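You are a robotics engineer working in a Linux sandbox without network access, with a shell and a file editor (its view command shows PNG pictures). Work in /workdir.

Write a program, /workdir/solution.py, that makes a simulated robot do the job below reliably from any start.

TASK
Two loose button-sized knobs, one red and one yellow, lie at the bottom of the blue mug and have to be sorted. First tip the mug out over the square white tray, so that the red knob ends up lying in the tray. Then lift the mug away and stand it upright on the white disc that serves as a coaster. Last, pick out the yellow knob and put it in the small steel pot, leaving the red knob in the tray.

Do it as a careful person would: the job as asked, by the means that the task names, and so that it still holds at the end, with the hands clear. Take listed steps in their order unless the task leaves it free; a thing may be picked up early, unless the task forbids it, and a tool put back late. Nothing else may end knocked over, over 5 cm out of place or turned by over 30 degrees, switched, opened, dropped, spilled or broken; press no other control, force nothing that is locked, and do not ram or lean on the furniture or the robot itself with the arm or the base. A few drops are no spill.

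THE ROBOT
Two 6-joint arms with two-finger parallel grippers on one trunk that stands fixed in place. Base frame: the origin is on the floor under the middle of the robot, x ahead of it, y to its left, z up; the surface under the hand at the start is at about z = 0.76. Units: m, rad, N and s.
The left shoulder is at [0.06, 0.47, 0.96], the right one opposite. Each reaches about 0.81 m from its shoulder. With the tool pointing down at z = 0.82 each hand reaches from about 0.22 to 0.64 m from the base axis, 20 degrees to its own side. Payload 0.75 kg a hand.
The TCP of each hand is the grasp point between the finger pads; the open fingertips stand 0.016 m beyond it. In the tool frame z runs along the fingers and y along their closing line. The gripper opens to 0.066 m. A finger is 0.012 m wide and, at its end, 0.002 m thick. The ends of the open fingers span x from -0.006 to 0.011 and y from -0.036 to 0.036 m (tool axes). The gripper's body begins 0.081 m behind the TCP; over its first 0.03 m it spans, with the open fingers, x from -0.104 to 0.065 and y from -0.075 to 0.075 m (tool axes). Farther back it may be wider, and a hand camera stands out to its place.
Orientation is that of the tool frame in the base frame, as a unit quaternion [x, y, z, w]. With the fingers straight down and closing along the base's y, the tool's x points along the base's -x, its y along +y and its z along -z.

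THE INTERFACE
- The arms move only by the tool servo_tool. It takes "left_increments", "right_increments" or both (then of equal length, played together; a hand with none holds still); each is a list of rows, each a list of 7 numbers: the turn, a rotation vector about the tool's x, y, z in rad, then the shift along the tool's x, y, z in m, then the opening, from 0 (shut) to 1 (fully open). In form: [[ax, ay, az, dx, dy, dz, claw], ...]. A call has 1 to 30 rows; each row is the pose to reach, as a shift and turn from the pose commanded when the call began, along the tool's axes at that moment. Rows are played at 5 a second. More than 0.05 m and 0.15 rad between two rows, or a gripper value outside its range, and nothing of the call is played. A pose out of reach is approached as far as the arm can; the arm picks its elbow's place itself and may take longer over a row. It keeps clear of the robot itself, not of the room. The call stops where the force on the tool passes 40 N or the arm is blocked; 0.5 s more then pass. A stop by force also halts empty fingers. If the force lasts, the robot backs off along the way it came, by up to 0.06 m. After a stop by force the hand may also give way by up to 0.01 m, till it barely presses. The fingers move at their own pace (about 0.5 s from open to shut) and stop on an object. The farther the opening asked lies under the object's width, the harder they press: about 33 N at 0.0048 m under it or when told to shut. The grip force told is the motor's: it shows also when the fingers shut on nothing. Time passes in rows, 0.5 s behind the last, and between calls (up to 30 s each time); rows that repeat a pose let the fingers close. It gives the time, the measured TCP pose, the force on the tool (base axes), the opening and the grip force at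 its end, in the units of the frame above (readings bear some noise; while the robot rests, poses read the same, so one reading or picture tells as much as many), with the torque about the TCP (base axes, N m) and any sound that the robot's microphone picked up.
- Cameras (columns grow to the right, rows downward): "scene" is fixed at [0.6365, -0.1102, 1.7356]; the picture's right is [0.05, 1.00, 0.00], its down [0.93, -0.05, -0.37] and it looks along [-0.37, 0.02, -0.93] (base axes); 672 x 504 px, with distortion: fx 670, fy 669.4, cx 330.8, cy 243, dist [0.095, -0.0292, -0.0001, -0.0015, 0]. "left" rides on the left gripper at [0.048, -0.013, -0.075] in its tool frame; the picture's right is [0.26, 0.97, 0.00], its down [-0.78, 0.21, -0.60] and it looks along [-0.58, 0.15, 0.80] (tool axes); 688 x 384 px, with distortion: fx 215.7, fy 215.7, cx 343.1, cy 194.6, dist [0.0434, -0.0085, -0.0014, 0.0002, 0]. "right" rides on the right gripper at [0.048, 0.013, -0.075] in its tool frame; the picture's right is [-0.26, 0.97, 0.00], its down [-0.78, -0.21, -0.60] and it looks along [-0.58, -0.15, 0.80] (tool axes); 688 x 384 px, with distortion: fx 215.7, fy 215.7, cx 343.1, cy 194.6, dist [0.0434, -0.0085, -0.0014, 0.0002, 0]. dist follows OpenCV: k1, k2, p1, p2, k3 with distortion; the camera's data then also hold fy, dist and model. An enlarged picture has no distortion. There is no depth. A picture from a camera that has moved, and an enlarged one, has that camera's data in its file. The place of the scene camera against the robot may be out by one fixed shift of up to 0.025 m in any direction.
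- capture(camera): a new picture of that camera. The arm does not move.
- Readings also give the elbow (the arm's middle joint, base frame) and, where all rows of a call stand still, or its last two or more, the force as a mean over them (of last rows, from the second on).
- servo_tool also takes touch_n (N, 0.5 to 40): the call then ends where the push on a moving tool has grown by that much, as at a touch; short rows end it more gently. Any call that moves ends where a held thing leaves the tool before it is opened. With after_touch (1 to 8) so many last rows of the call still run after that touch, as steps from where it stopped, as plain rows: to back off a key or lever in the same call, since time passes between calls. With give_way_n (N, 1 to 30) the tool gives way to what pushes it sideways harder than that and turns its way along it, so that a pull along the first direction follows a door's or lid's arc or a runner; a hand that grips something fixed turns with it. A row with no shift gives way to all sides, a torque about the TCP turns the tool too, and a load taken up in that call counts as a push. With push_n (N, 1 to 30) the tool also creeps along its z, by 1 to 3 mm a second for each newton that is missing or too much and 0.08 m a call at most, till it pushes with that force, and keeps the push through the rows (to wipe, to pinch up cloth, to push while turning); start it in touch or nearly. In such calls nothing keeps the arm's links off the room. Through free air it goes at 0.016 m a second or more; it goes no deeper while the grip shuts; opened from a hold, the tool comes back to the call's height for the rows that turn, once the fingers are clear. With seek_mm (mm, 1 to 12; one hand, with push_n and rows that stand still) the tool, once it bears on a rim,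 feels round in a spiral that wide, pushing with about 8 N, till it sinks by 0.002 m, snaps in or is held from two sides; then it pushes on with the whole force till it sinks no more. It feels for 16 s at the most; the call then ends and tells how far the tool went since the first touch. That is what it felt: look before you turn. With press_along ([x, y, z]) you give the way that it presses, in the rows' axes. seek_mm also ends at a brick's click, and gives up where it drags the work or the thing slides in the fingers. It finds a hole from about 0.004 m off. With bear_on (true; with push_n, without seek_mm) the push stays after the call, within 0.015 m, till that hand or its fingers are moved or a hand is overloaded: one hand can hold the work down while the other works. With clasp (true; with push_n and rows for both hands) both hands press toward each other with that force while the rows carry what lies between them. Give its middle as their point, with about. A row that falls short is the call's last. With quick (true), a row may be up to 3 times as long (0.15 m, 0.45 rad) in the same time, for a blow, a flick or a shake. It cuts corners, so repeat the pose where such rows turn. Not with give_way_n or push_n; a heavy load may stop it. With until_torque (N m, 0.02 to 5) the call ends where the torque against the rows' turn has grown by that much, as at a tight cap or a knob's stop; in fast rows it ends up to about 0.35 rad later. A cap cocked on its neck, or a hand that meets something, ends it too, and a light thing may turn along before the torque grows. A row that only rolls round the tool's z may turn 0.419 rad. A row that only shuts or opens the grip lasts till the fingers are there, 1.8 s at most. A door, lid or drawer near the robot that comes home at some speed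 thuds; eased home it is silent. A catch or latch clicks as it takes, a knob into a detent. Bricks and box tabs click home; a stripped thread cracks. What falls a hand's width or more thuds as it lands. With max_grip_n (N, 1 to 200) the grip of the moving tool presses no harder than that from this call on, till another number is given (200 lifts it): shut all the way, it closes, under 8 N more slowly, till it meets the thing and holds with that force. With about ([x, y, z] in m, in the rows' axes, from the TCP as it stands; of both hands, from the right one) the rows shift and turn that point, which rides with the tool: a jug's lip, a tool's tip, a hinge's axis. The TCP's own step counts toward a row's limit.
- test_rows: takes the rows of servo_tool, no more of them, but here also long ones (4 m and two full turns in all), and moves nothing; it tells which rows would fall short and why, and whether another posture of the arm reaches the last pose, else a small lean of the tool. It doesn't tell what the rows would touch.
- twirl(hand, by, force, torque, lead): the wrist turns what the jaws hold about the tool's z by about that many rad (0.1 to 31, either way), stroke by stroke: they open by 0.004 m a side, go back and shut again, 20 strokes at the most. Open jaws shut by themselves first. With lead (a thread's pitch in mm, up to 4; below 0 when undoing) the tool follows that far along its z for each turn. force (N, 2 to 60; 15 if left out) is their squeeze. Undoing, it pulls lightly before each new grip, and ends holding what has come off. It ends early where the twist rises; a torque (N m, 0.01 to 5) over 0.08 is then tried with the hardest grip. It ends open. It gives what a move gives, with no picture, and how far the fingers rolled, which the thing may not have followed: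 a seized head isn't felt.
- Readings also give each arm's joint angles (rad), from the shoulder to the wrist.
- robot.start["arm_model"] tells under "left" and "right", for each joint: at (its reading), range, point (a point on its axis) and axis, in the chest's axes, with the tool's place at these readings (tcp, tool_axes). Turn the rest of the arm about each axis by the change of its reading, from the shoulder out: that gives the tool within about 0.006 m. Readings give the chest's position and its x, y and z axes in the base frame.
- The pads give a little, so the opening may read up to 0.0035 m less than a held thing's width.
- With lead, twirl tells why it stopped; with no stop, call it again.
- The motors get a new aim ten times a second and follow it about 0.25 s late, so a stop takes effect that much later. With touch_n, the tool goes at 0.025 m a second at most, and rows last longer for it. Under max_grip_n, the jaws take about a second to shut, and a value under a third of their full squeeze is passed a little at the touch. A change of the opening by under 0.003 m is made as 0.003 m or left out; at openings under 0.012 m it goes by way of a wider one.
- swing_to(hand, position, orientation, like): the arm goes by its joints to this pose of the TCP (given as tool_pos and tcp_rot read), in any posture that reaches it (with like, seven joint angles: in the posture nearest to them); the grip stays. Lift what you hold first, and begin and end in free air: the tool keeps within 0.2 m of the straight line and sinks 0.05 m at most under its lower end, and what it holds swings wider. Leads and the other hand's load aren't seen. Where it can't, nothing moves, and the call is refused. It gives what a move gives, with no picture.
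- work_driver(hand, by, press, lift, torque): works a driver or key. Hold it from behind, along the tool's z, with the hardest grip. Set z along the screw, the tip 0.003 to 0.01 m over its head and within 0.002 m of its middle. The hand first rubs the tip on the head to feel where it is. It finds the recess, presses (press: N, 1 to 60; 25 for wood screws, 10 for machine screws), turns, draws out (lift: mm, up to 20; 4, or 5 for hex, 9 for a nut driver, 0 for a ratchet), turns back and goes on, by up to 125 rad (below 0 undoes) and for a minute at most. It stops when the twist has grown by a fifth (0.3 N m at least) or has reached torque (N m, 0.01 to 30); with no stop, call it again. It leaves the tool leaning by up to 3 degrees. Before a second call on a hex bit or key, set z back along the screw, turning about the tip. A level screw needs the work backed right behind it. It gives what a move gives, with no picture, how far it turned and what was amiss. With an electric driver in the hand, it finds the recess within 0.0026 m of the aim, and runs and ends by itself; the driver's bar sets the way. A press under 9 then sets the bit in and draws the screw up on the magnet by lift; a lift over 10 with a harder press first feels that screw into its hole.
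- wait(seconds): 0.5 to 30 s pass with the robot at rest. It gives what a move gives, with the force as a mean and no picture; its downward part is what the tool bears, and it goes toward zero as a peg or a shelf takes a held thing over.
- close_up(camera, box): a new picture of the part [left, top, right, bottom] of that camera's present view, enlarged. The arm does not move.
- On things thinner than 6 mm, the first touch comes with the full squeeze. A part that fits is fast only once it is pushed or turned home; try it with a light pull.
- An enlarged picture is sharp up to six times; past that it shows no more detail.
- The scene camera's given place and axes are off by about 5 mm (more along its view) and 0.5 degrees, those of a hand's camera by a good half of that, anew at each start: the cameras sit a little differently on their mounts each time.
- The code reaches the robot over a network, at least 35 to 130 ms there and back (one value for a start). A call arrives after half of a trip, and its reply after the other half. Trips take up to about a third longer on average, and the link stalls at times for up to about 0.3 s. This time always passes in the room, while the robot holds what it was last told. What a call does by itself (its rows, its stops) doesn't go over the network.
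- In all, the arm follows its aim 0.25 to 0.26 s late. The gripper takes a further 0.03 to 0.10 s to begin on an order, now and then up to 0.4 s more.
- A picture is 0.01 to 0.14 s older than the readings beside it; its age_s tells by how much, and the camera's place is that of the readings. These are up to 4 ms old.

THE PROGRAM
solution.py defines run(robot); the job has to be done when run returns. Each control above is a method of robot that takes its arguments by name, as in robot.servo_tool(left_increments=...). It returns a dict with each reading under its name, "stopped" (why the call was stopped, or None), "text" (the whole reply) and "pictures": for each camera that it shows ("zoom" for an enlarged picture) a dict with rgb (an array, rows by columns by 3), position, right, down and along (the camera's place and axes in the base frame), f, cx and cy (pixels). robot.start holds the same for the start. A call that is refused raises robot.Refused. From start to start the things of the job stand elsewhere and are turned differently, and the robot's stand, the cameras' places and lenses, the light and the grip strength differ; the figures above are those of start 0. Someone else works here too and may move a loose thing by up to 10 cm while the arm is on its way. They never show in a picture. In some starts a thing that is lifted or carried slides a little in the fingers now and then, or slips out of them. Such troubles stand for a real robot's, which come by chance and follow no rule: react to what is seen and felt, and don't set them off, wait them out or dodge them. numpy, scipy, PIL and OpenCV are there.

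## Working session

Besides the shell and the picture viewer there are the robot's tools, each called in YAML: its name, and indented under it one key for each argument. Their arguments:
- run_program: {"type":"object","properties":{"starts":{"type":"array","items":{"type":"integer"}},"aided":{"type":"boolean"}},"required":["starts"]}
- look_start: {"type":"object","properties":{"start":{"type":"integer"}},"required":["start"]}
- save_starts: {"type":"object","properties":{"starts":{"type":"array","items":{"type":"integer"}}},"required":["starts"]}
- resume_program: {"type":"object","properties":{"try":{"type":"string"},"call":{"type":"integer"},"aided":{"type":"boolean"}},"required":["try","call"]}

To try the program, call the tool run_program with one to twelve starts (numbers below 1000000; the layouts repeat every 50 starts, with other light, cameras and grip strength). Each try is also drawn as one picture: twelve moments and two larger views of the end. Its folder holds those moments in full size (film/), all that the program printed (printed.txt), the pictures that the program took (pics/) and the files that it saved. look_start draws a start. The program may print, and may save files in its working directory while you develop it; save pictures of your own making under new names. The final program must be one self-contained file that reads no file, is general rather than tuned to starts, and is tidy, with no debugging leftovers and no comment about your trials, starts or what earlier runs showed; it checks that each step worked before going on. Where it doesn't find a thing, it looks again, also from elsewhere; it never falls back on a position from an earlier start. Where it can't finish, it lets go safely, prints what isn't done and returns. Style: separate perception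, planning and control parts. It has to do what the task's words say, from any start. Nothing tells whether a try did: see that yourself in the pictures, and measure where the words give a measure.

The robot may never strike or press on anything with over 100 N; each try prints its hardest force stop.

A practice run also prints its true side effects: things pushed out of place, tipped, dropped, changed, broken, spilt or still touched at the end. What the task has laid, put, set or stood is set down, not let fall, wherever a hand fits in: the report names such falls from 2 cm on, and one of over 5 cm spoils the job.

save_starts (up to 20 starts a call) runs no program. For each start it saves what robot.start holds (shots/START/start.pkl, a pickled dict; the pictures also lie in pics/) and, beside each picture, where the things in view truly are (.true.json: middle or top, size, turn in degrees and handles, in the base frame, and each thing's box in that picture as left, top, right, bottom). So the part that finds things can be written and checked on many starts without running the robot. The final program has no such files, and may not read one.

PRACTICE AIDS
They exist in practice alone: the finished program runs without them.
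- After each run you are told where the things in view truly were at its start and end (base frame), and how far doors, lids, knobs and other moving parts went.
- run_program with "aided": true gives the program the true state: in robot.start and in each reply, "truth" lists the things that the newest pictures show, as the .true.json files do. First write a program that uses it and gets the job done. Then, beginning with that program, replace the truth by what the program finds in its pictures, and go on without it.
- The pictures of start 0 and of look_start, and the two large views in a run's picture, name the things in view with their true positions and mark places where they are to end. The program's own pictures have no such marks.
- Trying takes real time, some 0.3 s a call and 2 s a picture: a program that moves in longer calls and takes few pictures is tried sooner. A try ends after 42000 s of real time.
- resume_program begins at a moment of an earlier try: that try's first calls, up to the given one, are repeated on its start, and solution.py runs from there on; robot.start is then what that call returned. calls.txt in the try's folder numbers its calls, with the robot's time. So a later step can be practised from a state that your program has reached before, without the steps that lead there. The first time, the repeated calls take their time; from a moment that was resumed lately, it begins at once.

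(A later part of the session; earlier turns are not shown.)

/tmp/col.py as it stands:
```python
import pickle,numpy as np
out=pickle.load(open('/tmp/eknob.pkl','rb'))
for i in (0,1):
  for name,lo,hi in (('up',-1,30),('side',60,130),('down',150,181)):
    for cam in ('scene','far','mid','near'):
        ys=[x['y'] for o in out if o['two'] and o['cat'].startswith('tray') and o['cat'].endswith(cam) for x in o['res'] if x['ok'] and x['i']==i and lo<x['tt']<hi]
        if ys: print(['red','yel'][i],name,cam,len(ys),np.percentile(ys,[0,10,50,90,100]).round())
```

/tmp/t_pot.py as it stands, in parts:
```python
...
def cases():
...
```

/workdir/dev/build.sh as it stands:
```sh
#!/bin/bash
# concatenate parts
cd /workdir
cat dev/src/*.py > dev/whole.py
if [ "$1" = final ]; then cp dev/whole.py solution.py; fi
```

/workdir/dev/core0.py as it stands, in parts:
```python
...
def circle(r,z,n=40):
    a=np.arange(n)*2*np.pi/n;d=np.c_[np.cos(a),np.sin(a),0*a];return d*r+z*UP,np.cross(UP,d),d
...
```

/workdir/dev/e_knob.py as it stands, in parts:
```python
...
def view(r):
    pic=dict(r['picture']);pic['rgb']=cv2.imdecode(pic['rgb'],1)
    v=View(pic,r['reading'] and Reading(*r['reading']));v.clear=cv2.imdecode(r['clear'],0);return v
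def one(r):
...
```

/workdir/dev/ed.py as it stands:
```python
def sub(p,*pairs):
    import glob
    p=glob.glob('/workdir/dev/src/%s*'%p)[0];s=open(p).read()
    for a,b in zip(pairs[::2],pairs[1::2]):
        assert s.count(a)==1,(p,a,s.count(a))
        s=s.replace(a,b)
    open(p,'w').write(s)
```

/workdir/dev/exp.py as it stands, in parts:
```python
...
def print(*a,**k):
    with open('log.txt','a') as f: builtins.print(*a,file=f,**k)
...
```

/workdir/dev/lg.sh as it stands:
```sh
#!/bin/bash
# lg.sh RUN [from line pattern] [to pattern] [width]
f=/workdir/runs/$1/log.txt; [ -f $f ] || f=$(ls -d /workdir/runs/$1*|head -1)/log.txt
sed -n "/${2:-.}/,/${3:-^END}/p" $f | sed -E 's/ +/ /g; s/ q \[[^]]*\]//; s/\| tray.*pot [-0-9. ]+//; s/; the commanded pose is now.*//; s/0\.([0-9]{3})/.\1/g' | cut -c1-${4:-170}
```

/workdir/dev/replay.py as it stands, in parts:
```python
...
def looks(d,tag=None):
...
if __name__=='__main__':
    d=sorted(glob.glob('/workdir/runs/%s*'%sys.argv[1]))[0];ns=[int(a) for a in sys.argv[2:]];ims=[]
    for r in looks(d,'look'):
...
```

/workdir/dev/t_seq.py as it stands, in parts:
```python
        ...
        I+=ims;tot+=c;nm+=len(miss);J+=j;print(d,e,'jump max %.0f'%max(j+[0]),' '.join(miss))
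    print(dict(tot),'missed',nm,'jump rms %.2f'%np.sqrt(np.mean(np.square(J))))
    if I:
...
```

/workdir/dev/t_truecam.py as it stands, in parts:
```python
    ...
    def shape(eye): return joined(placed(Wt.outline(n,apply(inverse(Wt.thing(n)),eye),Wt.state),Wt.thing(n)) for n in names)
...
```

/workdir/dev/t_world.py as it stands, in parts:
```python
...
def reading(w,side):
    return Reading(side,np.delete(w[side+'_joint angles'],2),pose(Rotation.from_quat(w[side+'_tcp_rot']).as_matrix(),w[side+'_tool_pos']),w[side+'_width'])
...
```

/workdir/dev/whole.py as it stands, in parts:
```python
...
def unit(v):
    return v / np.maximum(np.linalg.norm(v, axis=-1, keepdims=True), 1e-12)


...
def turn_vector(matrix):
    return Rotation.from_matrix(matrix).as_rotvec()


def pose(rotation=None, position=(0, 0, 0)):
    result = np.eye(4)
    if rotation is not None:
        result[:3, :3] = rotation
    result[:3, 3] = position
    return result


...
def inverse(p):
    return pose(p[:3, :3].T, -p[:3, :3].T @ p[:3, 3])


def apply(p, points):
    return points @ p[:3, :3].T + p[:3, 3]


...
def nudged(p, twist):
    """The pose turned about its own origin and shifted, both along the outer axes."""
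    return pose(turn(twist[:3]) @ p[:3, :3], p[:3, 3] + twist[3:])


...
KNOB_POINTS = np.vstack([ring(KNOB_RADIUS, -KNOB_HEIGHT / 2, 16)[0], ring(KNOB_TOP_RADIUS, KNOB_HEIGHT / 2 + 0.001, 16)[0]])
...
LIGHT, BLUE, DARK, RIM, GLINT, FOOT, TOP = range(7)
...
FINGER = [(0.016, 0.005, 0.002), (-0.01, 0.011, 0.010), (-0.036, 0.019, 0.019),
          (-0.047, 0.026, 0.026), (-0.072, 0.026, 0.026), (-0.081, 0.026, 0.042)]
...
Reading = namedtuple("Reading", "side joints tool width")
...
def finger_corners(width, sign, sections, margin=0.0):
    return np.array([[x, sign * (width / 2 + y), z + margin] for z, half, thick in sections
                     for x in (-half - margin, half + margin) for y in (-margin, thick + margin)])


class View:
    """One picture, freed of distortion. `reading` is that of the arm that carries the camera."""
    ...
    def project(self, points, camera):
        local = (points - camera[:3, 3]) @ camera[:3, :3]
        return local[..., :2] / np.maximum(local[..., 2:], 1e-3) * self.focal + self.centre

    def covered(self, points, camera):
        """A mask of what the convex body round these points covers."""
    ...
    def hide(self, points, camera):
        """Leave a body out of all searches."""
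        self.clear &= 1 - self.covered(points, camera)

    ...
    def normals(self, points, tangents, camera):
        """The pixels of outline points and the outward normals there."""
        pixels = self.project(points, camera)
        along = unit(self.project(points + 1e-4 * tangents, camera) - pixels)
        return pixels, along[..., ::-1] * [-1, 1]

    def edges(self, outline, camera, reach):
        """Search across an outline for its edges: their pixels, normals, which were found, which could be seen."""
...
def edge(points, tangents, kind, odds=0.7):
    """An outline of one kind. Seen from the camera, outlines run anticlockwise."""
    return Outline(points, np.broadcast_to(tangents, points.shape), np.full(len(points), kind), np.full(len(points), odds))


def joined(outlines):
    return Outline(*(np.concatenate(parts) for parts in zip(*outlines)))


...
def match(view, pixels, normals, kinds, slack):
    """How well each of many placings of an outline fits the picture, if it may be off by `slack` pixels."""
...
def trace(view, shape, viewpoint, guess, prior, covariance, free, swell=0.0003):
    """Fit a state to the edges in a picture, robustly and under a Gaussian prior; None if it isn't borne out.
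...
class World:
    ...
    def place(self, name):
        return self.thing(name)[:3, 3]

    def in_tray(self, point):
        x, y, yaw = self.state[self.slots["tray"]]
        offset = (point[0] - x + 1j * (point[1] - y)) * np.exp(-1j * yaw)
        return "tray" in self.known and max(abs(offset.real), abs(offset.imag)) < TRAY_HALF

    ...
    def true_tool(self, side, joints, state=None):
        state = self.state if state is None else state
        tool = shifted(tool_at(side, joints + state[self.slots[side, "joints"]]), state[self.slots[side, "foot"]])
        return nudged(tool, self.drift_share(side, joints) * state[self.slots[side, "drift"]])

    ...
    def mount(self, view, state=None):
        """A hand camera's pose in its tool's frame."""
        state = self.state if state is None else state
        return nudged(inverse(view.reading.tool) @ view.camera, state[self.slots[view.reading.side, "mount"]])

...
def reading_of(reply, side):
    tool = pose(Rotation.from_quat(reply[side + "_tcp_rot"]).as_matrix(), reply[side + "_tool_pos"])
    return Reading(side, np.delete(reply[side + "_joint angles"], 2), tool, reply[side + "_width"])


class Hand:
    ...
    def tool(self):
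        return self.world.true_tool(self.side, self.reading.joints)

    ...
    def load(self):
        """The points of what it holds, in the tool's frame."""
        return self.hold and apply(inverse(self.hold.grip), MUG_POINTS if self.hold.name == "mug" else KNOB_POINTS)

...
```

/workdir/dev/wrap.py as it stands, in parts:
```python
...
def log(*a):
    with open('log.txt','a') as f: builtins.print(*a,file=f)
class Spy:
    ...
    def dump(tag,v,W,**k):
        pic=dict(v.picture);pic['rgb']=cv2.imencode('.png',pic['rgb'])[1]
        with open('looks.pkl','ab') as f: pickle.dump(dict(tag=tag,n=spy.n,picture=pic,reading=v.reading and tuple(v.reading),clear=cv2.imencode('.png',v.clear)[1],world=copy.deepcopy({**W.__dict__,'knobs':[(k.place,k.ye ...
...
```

View /tmp/m.png

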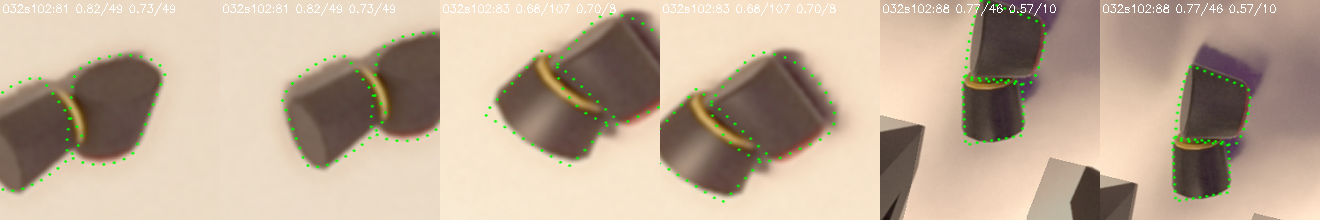

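```bash
cd /workdir && sed -i 's/| cut -c1-${4:-170}/| cut -c1-${4:-170} | head -${5:-60}/' dev/lg.sh && cat > /tmp/e1.py <<'EOF'
import sys; sys.path.insert(0,'/workdir/dev')
from ed import sub
sub('b_',
'''        logarithm = np.log(self.rgb / 255 + 0.1)
        self.channels = {LIGHT: light, FOOT: light, TOP: light, BLUE: blue, GLINT: light / np.sqrt(around),
                         DARK: -logarithm[..., 2] / 4, RIM: logarithm[..., 0] / 2}
        if reading is not None:
            for sign in (1, -1):
                for sections in (FINGER[:3], FINGER[3:5]):
                    self.hide(apply(reading.tool, finger_corners(reading.width, sign, sections, 0.0035)), self.camera)
''','''        self.channels = {LIGHT: light, FOOT: light, TOP: light, BLUE: blue, GLINT: light / np.sqrt(around),
                         RIM: np.log(self.rgb[..., 0] / 255 + 0.1) / 2}
        self.hide_fingers(0.0035)
''',
'''    @staticmethod
    def sample(image''','''    def hide_fingers(self, margin):
        for sign, sections in itertools.product((1, -1) if self.reading else (), (FINGER[:3], FINGER[3:5])):
            self.hide(apply(self.reading.tool, finger_corners(self.reading.width, sign, sections, margin)), self.camera)

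    def balanced(self):
        """The red, green and blue of the picture, as shares of its bright parts."""
        return (self.rgb / np.maximum(np.percentile(self.rgb[self.clear > 0], 90, axis=0), 1)).transpose(2, 0, 1)

    @staticmethod
    def sample(image''',
'''    white = np.percentile(view.rgb[view.clear > 0], 90, axis=0)
    red, green, blue = (view.rgb[(view.covered(points, camera) & view.clear) > 0] / white).T
''','''    red, green, blue = view.balanced()[:, (view.covered(points, camera) & view.clear) > 0]
''',
'''def find_knobs(view, camera, area):
    """The knobs that a picture shows in an area, two at the most."""
    view.clear &= view.covered(area.border, camera)
    for body in area.screens:
        view.hide(body, camera)
''','''def darkness(view):
    """A channel in which a knob, cap and all, stands out from a light ground and from a dark one."""
    red, _, blue = view.balanced()
    cap = ((red - 1.5 * blue) / (0.5 * blue + 0.1)).clip(0, 1)
    level = view.rgb[..., 2] / 255
    return -np.log(level * (1 - 0.8 * cap) + 0.14 * np.median(level[view.clear > 0]) + 0.008) / 4


def find_knobs(view, camera, area):
    """The knobs that a picture shows in an area, two at the most."""
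    view.clear &= view.covered(area.border, camera)
    view.hide_fingers(0.007)
    for body in area.screens:
        view.hide(body, camera)
    if not view.clear.any():
        return []
    view.channels[DARK] = darkness(view)
    taken = np.zeros_like(view.clear)
''',
'''        if score > 0.42 and all(np.linalg.norm(place[:3, 3] - knob.centre) > 0.014 for knob in knobs):
''','''        shape = view.covered(apply(place, KNOB_POINTS), camera)
        if score > 0.42 and (shape & taken).sum() < 0.4 * shape.sum():
            taken |= shape
''')
EOF
python3 /tmp/e1.py && dev/build.sh && python3 dev/e_knob.py && python3 /tmp/col.py
```

```text
cup-mid 70 hits 34 err 1.3 score p10 0.86 stance ok 0.88 
   FP 5 021s13:368(0.45) 025s62:164(0.44) 032s101:115(0.43) 032s101:519(0.42) 032s66:92(0.43) 
   miss 1 032s66:121
table-mid 42 hits 8 err 1.0 score p10 0.79 stance ok 1.00 
   FP 5 032s101:172(0.48) 032s101:172(0.49) 032s65:532(0.42) 032s65:532(0.45) 032s69:204(0.48) 
   miss 0 
table-near 5 hits 4 err 4.1 score p10 0.52 stance ok 1.00 
   FP 0  
   miss 1 032s69:438
tray-far 196 hits 221 err 1.3 score p10 0.53 stance ok 0.90 
   FP 0  
   miss 0 
tray-mid 136 hits 103 err 1.2 score p10 0.69 stance ok 0.93 
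   FP 0  
   miss 0 
tray-near 78 hits 80 err 2.3 score p10 0.47 stance ok 0.71 
   FP 0  
   miss 0 
tray-scene 98 hits 112 err 1.2 score p10 0.77 stance ok 0.92 
   FP 13 021s54:86(0.58) 021s54:130(0.61) 021s54:188(0.59) 021s54:239(0.58) 021s54:290(0.58) 021s54:329(0.57) 021s54:383(0.59) 
   miss 5 021s54:86 021s54:130 021s54:188 021s54:648 025s60:92
red up scene 12 [-211. -210. -198.  -94.  -65.]
red up far 26 [-476. -436. -350. -281. -253.]
red up near 1 [-124. -124. -124. -124. -124.]
red side scene 35 [-172.  -58.  -28.  -20.  -16.]
red side far 55 [-322. -274.  -54.   -1.   52.]
red side mid 26 [-354.  -52.  -17.   -4.    0.]
red side near 2 [-111.  -97.  -41.   15.   30.]
red down scene 24 [0. 0. 0. 0. 0.]
red down far 59 [-7.  0.  0.  0.  0.]
red down mid 36 [-1.  0.  0.  0.  0.]
red down near 9 [-5. -5.  0.  0.  0.]
yel up scene 8 [187. 187. 205. 214. 220.]
yel up far 14 [255. 322. 366. 493. 546.]
yel up near 9 [ 82. 100. 150. 217. 246.]
yel side scene 23 [17. 19. 29. 36. 80.]
yel side far 31 [  0.   1.  54. 167. 278.]
yel side mid 3 [19. 21. 29. 31. 31.]
yel side near 35 [  0.   1.  24. 140. 156.]
yel down scene 8 [-0. -0.  0.  4.  5.]
yel down far 34 [0. 0. 0. 0. 0.]
yel down mid 31 [0. 0. 0. 0. 0.]
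yel down near 24 [0. 0. 0. 0. 0.]
```

```bash
cd /workdir && cat > /tmp/f.py <<'EOF'
import sys; sys.path.insert(0,'/workdir/dev')
from replay import *
ims=[]
for d in ['032_start102','032_start68','032_start101','025_start60']:
    got=set()
    for r in looks('/workdir/runs/'+d,'look'):
        v=r['v']
        if v.reading is None or r['n']<76: continue
        key=(v.reading.side,v.reading.width>.05) if v.reading.width>.025 else None
        if key is None or key in got or key==('right',False): continue
        got.add(key);W=r['W']
        cam=v.reading.tool@W.mount(v);im=cv2.resize((255*(v.rgb/255)**.6).astype(np.uint8),None,fx=2,fy=2,interpolation=cv2.INTER_CUBIC)
        for c,col in((v.camera,(255,0,0)),(cam,(0,255,0))):
          for s in(1,-1):
            p=v.project(apply(v.reading.tool,finger_corners(v.reading.width,s,FINGER[:3])),c)*2+.5
            cv2.polylines(im,[cv2.convexHull(p.astype(np.int32))],True,col,1)
        ims.append(im[330:570,470:910]);print(d,r['n'],key,(W.state[W.slots[v.reading.side,'mount']]*1e3).round(1))
        if len(got)==3: break
while len(ims)%3: ims.append(ims[0]*0)
cv2.imwrite('/tmp/m.png',np.vstack([np.hstack(ims[i:i+3]) for i in range(0,len(ims),3)])[...,::-1])
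EOF
python3 /tmp/f.py
```

```text
032_start102 76 ('left', True) [ 2.  -1.1  0.9 -0.4 -1.9  0. ]
032_start102 80 ('right', True) [-3.1 -4.3  0.6 -2.  -1.3  0.3]
032_start102 87 ('left', False) [ 1.6 -1.3  1.  -0.4 -2.1  0.1]
032_start68 79 ('right', True) [-1.4 -1.1 -1.  -1.1  0.8 -0. ]
032_start68 81 ('left', True) [-0.8 -3.7 -0.2 -1.9  1.   0.4]
032_start68 139 ('left', False) [ 1.  -2.8 -0.1 -3.3  1.1  1.4]
032_start101 76 ('left', True) [-0.8 -2.8 -0.5 -1.7  1.5  0.5]
032_start101 81 ('right', True) [ 3.2 -1.5  0.3 -0.5  0.2  0.4]
032_start101 89 ('left', False) [-1.3 -2.1 -0.5 -1.9  1.7  0.7]
025_start60 76 ('left', True) [-0.2 -2.4  0.3 -0.6 -0.6  0.7]
025_start60 93 ('right', True) [ 0.9 -2.8  0.5 -0.6  0.   0.1]
025_start60 112 ('left', False) [ 0.2 -2.3  0.2 -0.7 -0.6  0.8]
```

View /tmp/m.png

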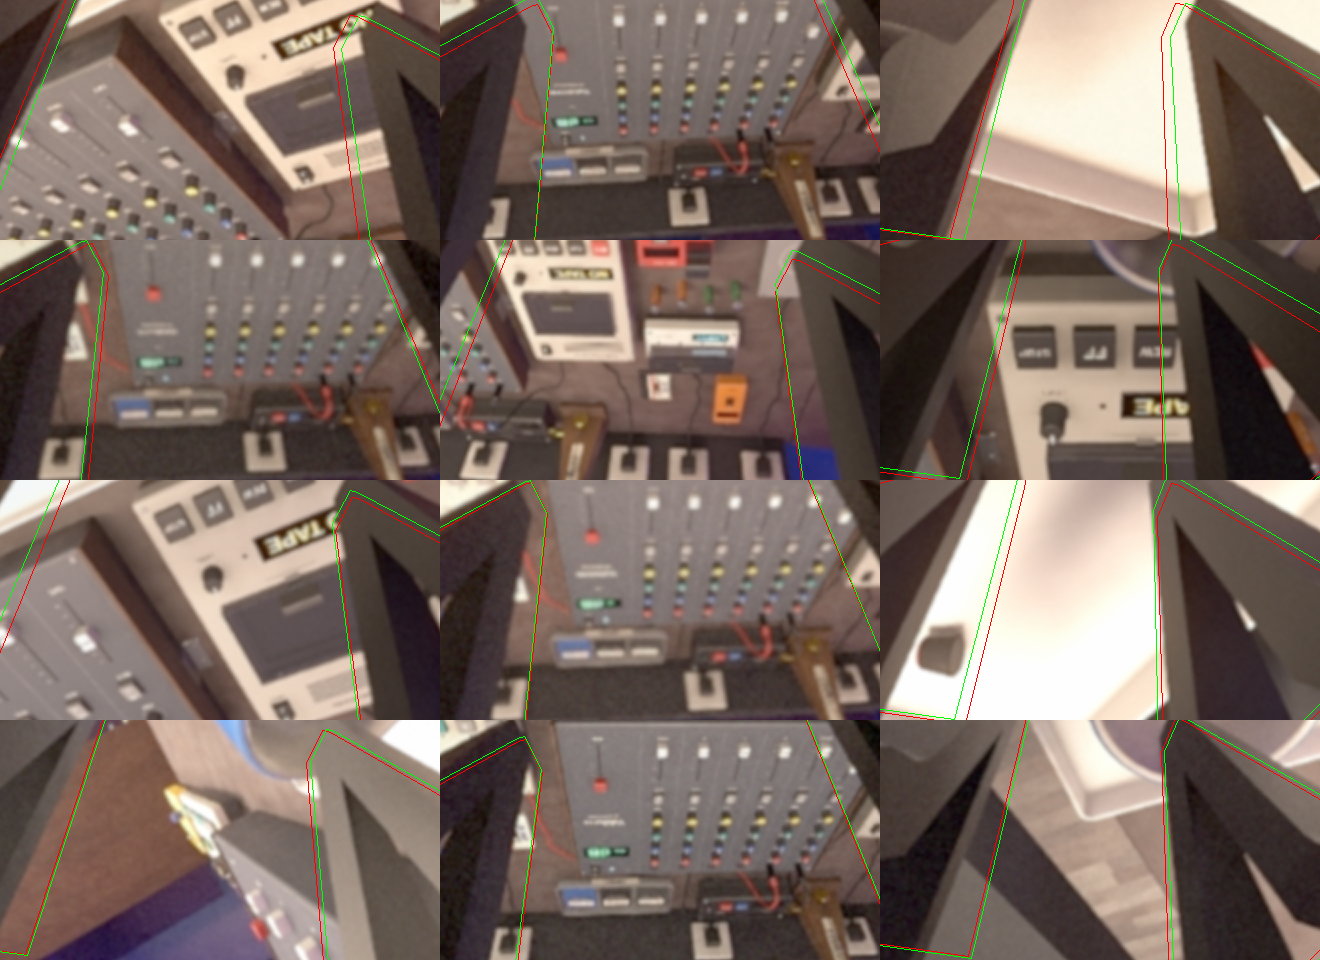

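```bash
cd /workdir && sed -i "s/ims.append(im\[330:570,470:910\]);print.*/ims.append(im[200:400,130:790] if key[0]=='left' else im[200:400,586:1246])/; s/len(ims)%3/len(ims)%2/; s/i:i+3/i:i+2/; s/len(ims),3/len(ims),2/; s/'032_start101','025_start60'//" /tmp/f.py && python3 /tmp/f.py
```

```text
(no output)
```

View /tmp/m.png

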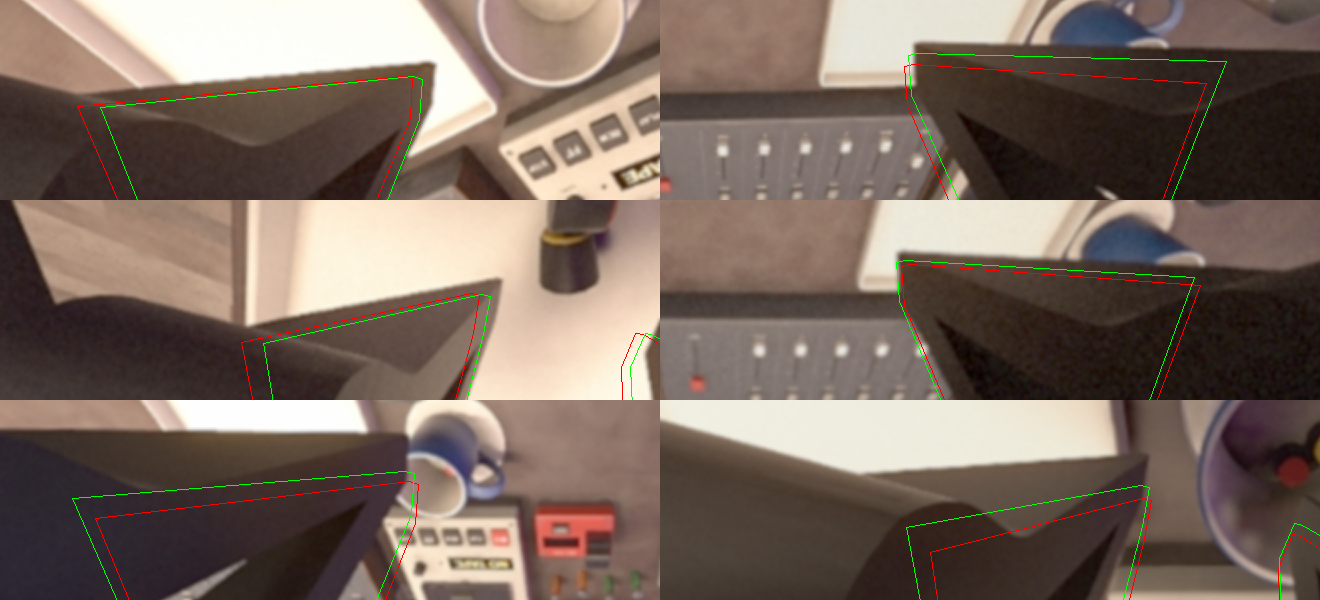

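```bash
cd /workdir && cat > /tmp/f2.py <<'EOF'
import sys; sys.path.insert(0,'/workdir/dev')
from replay import *
ims=[]
for d in ['032_start68','032_start102']:
    rs=[r for r in looks('/workdir/runs/'+d,'look') if r['n']<240 and r['v'].reading and r['v'].reading.side=='left' and r['v'].reading.width>.06]
    for r in [rs[i] for i in np.linspace(0,len(rs)-1,4).astype(int)]:
        v=r['v'];W=r['W']
        im=cv2.resize((255*(v.rgb/255)**.6).astype(np.uint8),None,fx=1,fy=1,interpolation=cv2.INTER_CUBIC)
        for s in(1,-1):
            p=v.project(apply(v.reading.tool,finger_corners(v.reading.width,s,FINGER[:3])),v.camera)
            cv2.polylines(im,[cv2.convexHull(p.astype(np.int32))],True,(255,0,0),1)
        im=im[100:270,60:540].copy();cv2.putText(im,'%s #%d'%(d,r['n']),(200,160),0,.4,(0,255,0),1);ims.append(im)
        print(d,r['n'],(inverse(v.reading.tool)@v.camera)[:3,3].round(4),v.focal,v.centre)
cv2.imwrite('/tmp/m.png',np.hstack([np.vstack(ims[:4]),np.vstack(ims[4:])])[...,::-1])
EOF
python3 /tmp/f2.py
```

```text
032_start68 5 [ 0.0499 -0.0128 -0.0734] [215.7 215.7] [343.1 194.6]
032_start68 91 [ 0.0482 -0.0137 -0.0736] [215.7 215.7] [343.1 194.6]
032_start68 130 [ 0.0488 -0.0135 -0.0738] [215.7 215.7] [343.1 194.6]
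032_start68 236 [ 0.0482 -0.0134 -0.0734] [215.7 215.7] [343.1 194.6]
032_start102 5 [ 0.0486 -0.0118 -0.0736] [215.7 215.7] [343.1 194.6]
032_start102 131 [ 0.0483 -0.0124 -0.0736] [215.7 215.7] [343.1 194.6]
032_start102 186 [ 0.0478 -0.0119 -0.0742] [215.7 215.7] [343.1 194.6]
032_start102 230 [ 0.0482 -0.0118 -0.0737] [215.7 215.7] [343.1 194.6]
```

View /tmp/m.png

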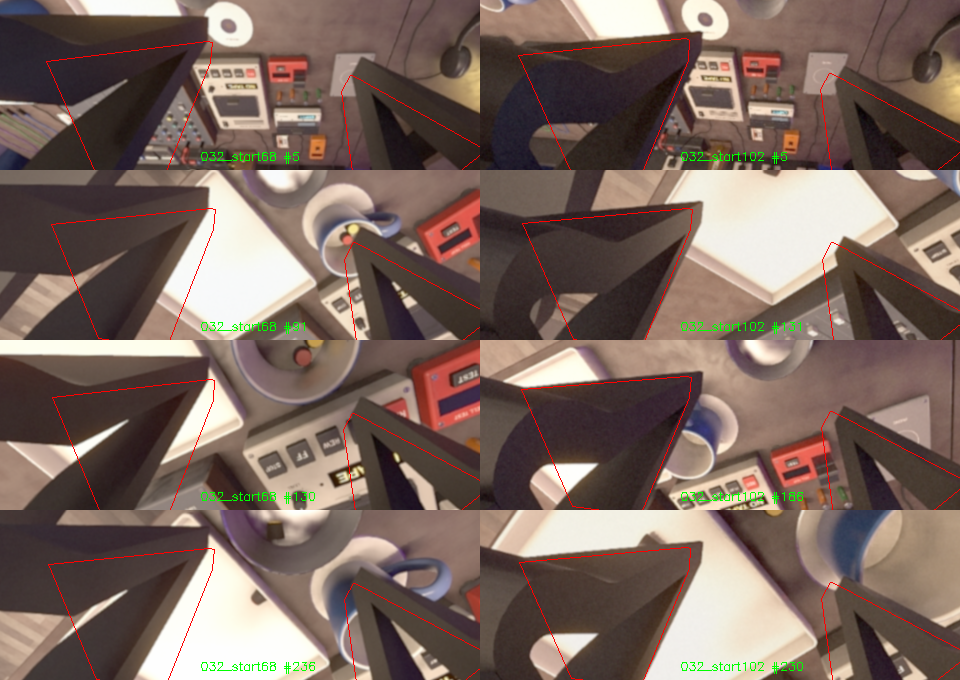

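```bash
cd /workdir
cat > dev/t_finger.py <<'EOF'
import sys; sys.path.insert(0,'/workdir/dev')
from replay import *
import os
if not os.path.exists('/tmp/fing.pkl'):
    out=[]
    for d in sorted(sum([glob.glob('/workdir/runs/%s*'%a) for a in('020','021','022','023','024','025','032')],[])):
        k=0;first=None
        try:
          for r in looks(d,'look'):
            v=r['v']
            if v.reading is None or v.reading.side!='left': continue
            W=r['W'];t=W.true_tool('left',v.reading.joints)
            if .024<v.reading.width<.045 and t[2,3]<.84 and W.in_tray(t[:3,3]) and W.knobs:
                out.append((d.split('/')[-1],r['n'],r['picture'],r['reading'],W.state[W.slots['left','mount']]));k+=1
                if k==2: break
        except Exception as e: print(d,repr(e)[:50])
    pickle.dump(out,open('/tmp/fing.pkl','wb'))
out=pickle.load(open('/tmp/fing.pkl','rb'));print(len(out),len({o[0][4:] for o in out}))
M=np.array([(inverse(o[3][2])@np.r_[o[2]['position'],1])[:3] for o in out]);print(M.mean(0),M.std(0))
EOF
python3 dev/t_finger.py; python3 - <<'EOF'
import pickle,numpy as np,sys
sys.path.insert(0,'/workdir/dev')
from whole import *
M=[]
for s in range(20):
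    st=pickle.load(open('/workdir/shots/%d/start.pkl'%s,'rb'))
    for side in('left','right'):
        m=inverse(reading_of(st,side).tool)@View(st['pictures'][side]).camera;M.append(np.r_[m[:3,3]*1e3,np.degrees(turn_vector(m[:3,:3]))])
M=np.array(M);np.set_printoptions(precision=2,suppress=True)
for i in(0,1): print(M[i::2].mean(0),M[i::2].std(0))
L=pickle.load(open('/workdir/runs/005_start8/log.pkl','rb'));print(L[0][2].keys())
EOF
```

```text
65 37
[ 0.0484 -0.0128 -0.0739] [0.0006 0.0007 0.0002]
[ 48.   -12.9  -73.89 -31.17 -23.94  72.43] [0.53 0.59 0.14 0.07 0.08 0.05]
[ 48.29  12.69 -75.05 -25.68 -33.35 100.81] [0.39 0.5  0.19 0.09 0.07 0.05]
dict_keys(['stopped', 'text', 'taken', 'truth', 'pictures'])
```

```bash
cd /workdir && cat >> dev/t_finger.py <<'EOF'
import whole
NOM=np.array([.0482,-.0128,-.0739])
def fingertip_outline(eye,width,sections):
    parts=[]
    for sign in (1,-1):
        corners=finger_corners(width,sign,sections)
        hull=corners[cv2.convexHull(((corners-eye)[:,:2]/(corners-eye)[:,2:]).astype(np.float32),returnPoints=False)[:,0]]
        for a,b in zip(hull,np.roll(hull,-1,axis=0)):
            length=np.linalg.norm(b-a)
            if max(a[2],b[2])==sections[0][0] and length>.004:
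                parts.append(edge(a+np.arange(.0015,length-.001,.0015)[:,None]*unit(b-a),unit(b-a),LIGHT))
    return joined(parts)
def fit(o,sections,draw=False):
    pic=dict(o[2]);pic['rgb']=cv2.imdecode(pic['rgb'],1);v=View(pic);rd=Reading(*o[3])
    m=inverse(rd.tool)@v.camera;m[:3,3]=NOM
    shape=lambda eye:fingertip_outline(eye,rd.width,sections)
    ol=shape(m[:3,3])
    tw=[np.r_[0,0,0,x,y,0] for x in np.arange(-5,6)*.002 for y in np.arange(-5,6)*.002]
    px,nr=zip(*(v.normals(ol.points,ol.tangents,nudged(m,t)) for t in tw))
    g=tw[np.argmax(match(v,np.array(px),np.array(nr),ol.kinds,5))]
    sp=np.r_[np.full(3,.005),np.full(3,.003)]
    r=trace(v,shape,lambda t:nudged(m,t),g,np.zeros(6),np.diag(sp**2),range(6),.0001)
    if r is None: res=None;t=g
    else:
        t=r[0];ol=shape(nudged(m,t)[:3,3]);p,n,f,vis=v.edges(ol,nudged(m,t),4);res=np.where(f,((p-v.project(ol.points,nudged(m,t)))*n).sum(1),np.nan)
    im=None
    if draw:
        im=cv2.resize(v.rgb.astype(np.uint8),None,fx=2,fy=2,interpolation=cv2.INTER_CUBIC)
        for q in v.project(ol.points,nudged(m,t))*2+.5: cv2.circle(im,tuple((q*16).astype(int).tolist()),16,(0,255,0) if r else (255,0,0),-1,cv2.LINE_AA,4)
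        im=im[190:520,330:990]
    return t,res,im,ol
if __name__=='__main__':
    np.set_printoptions(precision=1,suppress=True,linewidth=200)
    S=eval(sys.argv[1]) if len(sys.argv)>1 else FINGER[:2]
    rs=[fit(o,S,True) for o in out];ok=[r for r in rs if r[1] is not None]
    T=np.array([r[0] for r in ok])*1e3;print(len(ok),'mean',T.mean(0),'sd',T.std(0),'rms',np.median([np.sqrt(np.nanmean(r[1]**2)) for r in ok]).round(2))
    n=Counter(len(r[1]) for r in ok).most_common(1)[0][0];print(np.nanmedian([r[1] for r in ok if len(r[1])==n],axis=0))
    if len(sys.argv)>2:
        for o,r in list(zip(out,rs))[::3]: print(o[0],o[1],r[1] is not None,r[0]*1e3,'ekf',o[4]*1e3)
    ims=[r[2] for r in rs[::16]][:4]
    cv2.imwrite('/tmp/m.png',np.vstack([np.hstack(ims[i:i+2]) for i in range(0,len(ims),2)])[...,::-1])
EOF
python3 dev/t_finger.py 2>&1 | tail -8
```

```text
65 37
[ 0.0484 -0.0128 -0.0739] [0.0006 0.0007 0.0002]
61 mean [ 2.9  1.9 -1.1 -5.   1.3  2.2] sd [1.4 0.9 1.5 2.8 1.5 3. ] rms 1.09
[ 0.7  0.6  0.6  0.6  0.5  0.5  0.5  0.5  0.4  0.4  0.4  0.4  0.3  0.2  0.2  0.2  0.2  2.1  1.9  1.7  1.6  1.4  1.3  1.   0.9  0.8  0.7  0.5  0.4  0.3  0.1  0.  -0.1 -0.2 -0.7 -0.7 -0.7 -0.7 -0.7
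 -0.7 -1.2 -1.3 -1.3 -1.4 -1.4 -1.4 -1.  -0.8 -0.5 -0.3  0.   0.2  0.5  0.8  1.   1.3  1.6  1.9  2.2  2.6  2.9  3.1  3.5 -0.4 -0.3 -0.2 -0.1 -0.   0.1  0.1  0.2  0.3  0.4  0.5  0.6  0.6  0.7  0.7
  0.8  0.9]
```

View /tmp/m.png

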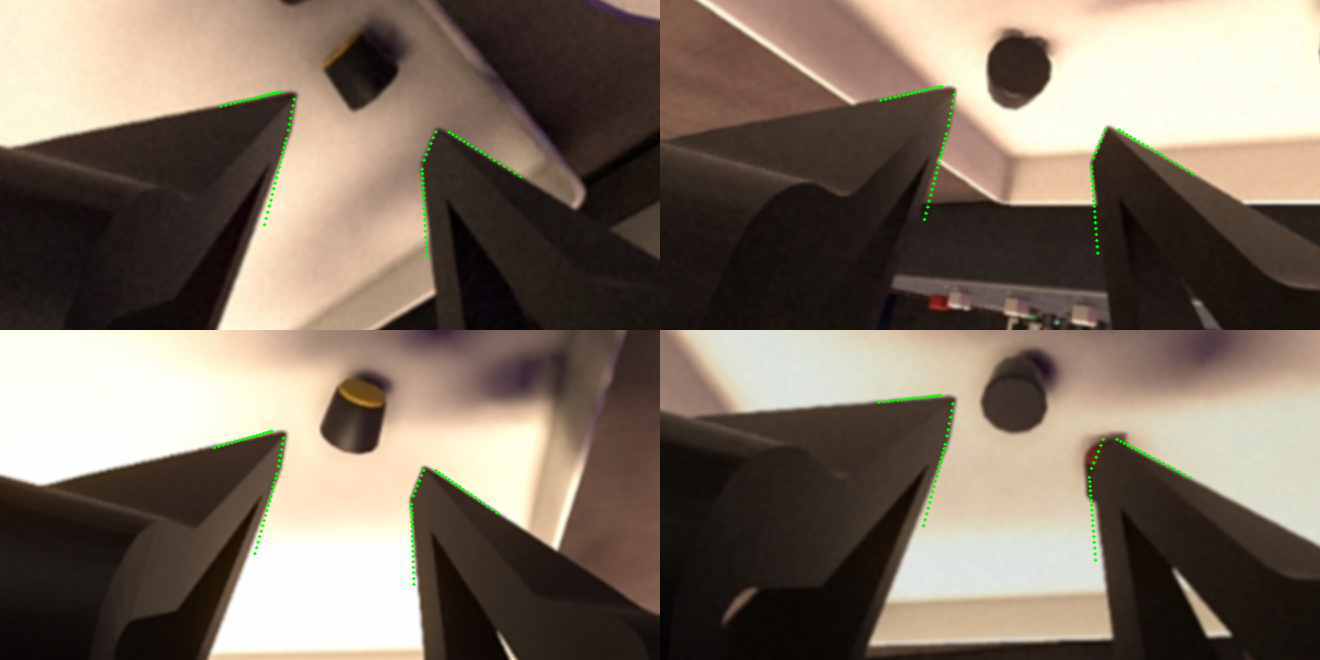

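```bash
cd /workdir && cat > dev/t_finger2.py <<'EOF'
import sys; sys.path.insert(0,'/workdir/dev')
import t_finger as T
from t_finger import *
from scipy.optimize import least_squares
np.set_printoptions(precision=1,suppress=True,linewidth=200)
def corners(width,sign,S):
    return np.array([[x,sign*(width/2+y),z] for z,lo,hi,y0,y1 in S for x in(lo,hi) for y in(y0,y1)])
T.finger_corners=corners
def sec(g): return [(.016,g[0],g[1],g[6],g[6]+g[2]),(-.01,g[3],g[4],g[7],g[5])]
g=np.array([-.005,.005,.002,-.009,.011,.01,0,0])
def hull(width,sign,S,eye):
    c=corners(width,sign,S);return cv2.convexHull(((c-eye)[:,:2]/(c-eye)[:,2:]).astype(np.float32),returnPoints=False)[:,0]
for it in range(3):
    data=[]
    for o in out[::1]:
        t,res,_,ol=fit(o,sec(g))
        if res is None or np.sqrt(np.nanmean(res**2))>1.5: continue
        pic=dict(o[2]);pic['rgb']=cv2.imdecode(pic['rgb'],1);v=View(pic);rd=Reading(*o[3]);m=inverse(rd.tool)@v.camera;m[:3,3]=NOM
        cam=nudged(m,t);p,n,f,vis=v.edges(ol,cam,4)
        W=[];eye=cam[:3,3]
        for k,sign in enumerate((1,-1)):
            c=corners(rd.width,sign,sec(g));h=hull(rd.width,sign,sec(g),eye)
            for a,b in zip(h,np.roll(h,-1)):
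                L=np.linalg.norm(c[b]-c[a])
                if max(c[a,2],c[b,2])==.016 and L>.004:
                    for s in np.arange(.0015,L-.001,.0015)/L:
                        w=np.zeros(16);w[8*k+a]=1-s;w[8*k+b]=s;W.append(w)
        data.append((np.array(W)[f],p[f],n[f],m,rd.width,t,v.focal,v.centre))
    def resid(d,g,t):
        W,p,n,m,w,_,F,C=d;P=W@np.vstack([corners(w,s,sec(g)) for s in(1,-1)]);cam=nudged(m,t);l=(P-cam[:3,3])@cam[:3,:3]
        r=((l[:,:2]/l[:,2:]*F+C-p)*n).sum(1);r=r/np.sqrt(1+(r/1.)**2)**.5
        return np.r_[r/.7,t/np.r_[np.full(3,.005),np.full(3,.003)]]
    N=len(data);x0=np.r_[g,np.concatenate([d[5] for d in data])];g0=np.array([-.006,.006,.002,-.009,.011,.01,0,0])
    fun=lambda x:np.concatenate([resid(d,x[:8],x[8+6*i:14+6*i]) for i,d in enumerate(data)]+[(x[:8]-g0)/.003])
    import scipy.sparse as sp
    rows=[len(d[1])+6 for d in data];J=sp.lil_matrix((sum(rows)+8,len(x0)));J[:,:8]=1;a=0
    for i,r in enumerate(rows): J[a:a+r,8+6*i:14+6*i]=1;a+=r
    s=least_squares(fun,x0,jac_sparsity=J,x_scale=.001,diff_step=None,max_nfev=25);g=s.x[:8];Tm=s.x[8:].reshape(-1,6)*1e3
    print(N,'g',g*1e3,'mean',Tm.mean(0),'sd',Tm.std(0),'rms %.2f'%(np.sqrt(np.mean(s.fun**2))*.7))
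rs=[fit(o,sec(g),True) for o in out]
for o,r in list(zip(out,rs))[::4]: print(o[0],o[1],r[1] is not None,r[0][3:]*1e3,'ekf',o[4][3:]*1e3)
ims=[r[2] for r in rs[::16]][:4]
cv2.imwrite('/tmp/m.png',np.vstack([np.hstack(ims[i:i+2]) for i in range(0,len(ims),2)])[...,::-1])
EOF
time python3 dev/t_finger2.py 2>&1 | tail -22
```

```text
65 37
[ 0.0484 -0.0128 -0.0739] [0.0006 0.0007 0.0002]
62 g [-1.2  8.4  2.5 -9.3 13.9 12.8 -0.1  2. ] mean [-0.1 -0.  -0.3 -0.2  0.6  0.1] sd [1.8 1.3 2.7 2.9 1.6 3.4] rms 0.23
61 g [ -1.2   8.4   2.4 -10.2  13.8  13.3  -0.    2.5] mean [-0.2 -0.  -0.2 -0.1  0.6  0.1] sd [1.9 1.5 3.1 3.  1.6 3.6] rms 0.31
62 g [ -1.2   8.4   2.4 -10.3  13.8  13.4  -0.    2.6] mean [-0.2 -0.  -0.2 -0.1  0.6  0.2] sd [2.1 1.5 3.1 3.2 1.6 4. ] rms 0.34
020_start2 121 True [-0.5 -0.2  1.6] ekf [-0.5 -0.   0.6]
020_start5 96 True [-0.7  1.  -1. ] ekf [-0.7  0.1 -0.2]
020_start7 96 True [ 1.2  0.7 -1.8] ekf [ 0.1  0.1 -0.2]
021_start10 129 True [-2.6  0.9  7. ] ekf [-1.2  0.4  0.6]
021_start12 92 True [-2.1 -0.3  3.5] ekf [-0.5 -0.4  0.4]
021_start16 89 True [-1.5 -1.4  2.1] ekf [-0.3 -0.4  0.3]
021_start18 89 True [-2.3 -1.2 -2.3] ekf [-0.  -0.2 -0.1]
021_start54 147 True [ 5.4  1.  -4.6] ekf [ 2.3  0.1 -0.6]
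022_start54 92 True [ 5.5  0.9 -4.5] ekf [ 1.6  0.  -0.6]
024_start56 150 True [ 0.6 -0.5  2.3] ekf [-0.1 -0.6  0.7]
024_start60 146 True [-0.1  0.9 -1.4] ekf [-1.2 -0.1  0.3]
025_start59 138 True [-0.6 -0.6  1.3] ekf [-0.1 -0.2  0.1]
025_start62 125 True [-4.4  0.  -2.7] ekf [-2.4  0.2  0.3]
032_start100 177 True [ 0.2 -1.8  3.7] ekf [ 0.3 -1.1  1.6]
032_start65 104 True [-2.9  0.2  1.5] ekf [-0.4 -0.   0.2]
032_start67 179 True [-1.   3.4 -1.8] ekf [-0.9  2.4  0. ]
032_start69 92 True [ 1.1  2.4 -0.7] ekf [ 1.   0.8 -0. ]
real	0m15.695s
user	0m17.024s
sys	0m0.304s
```

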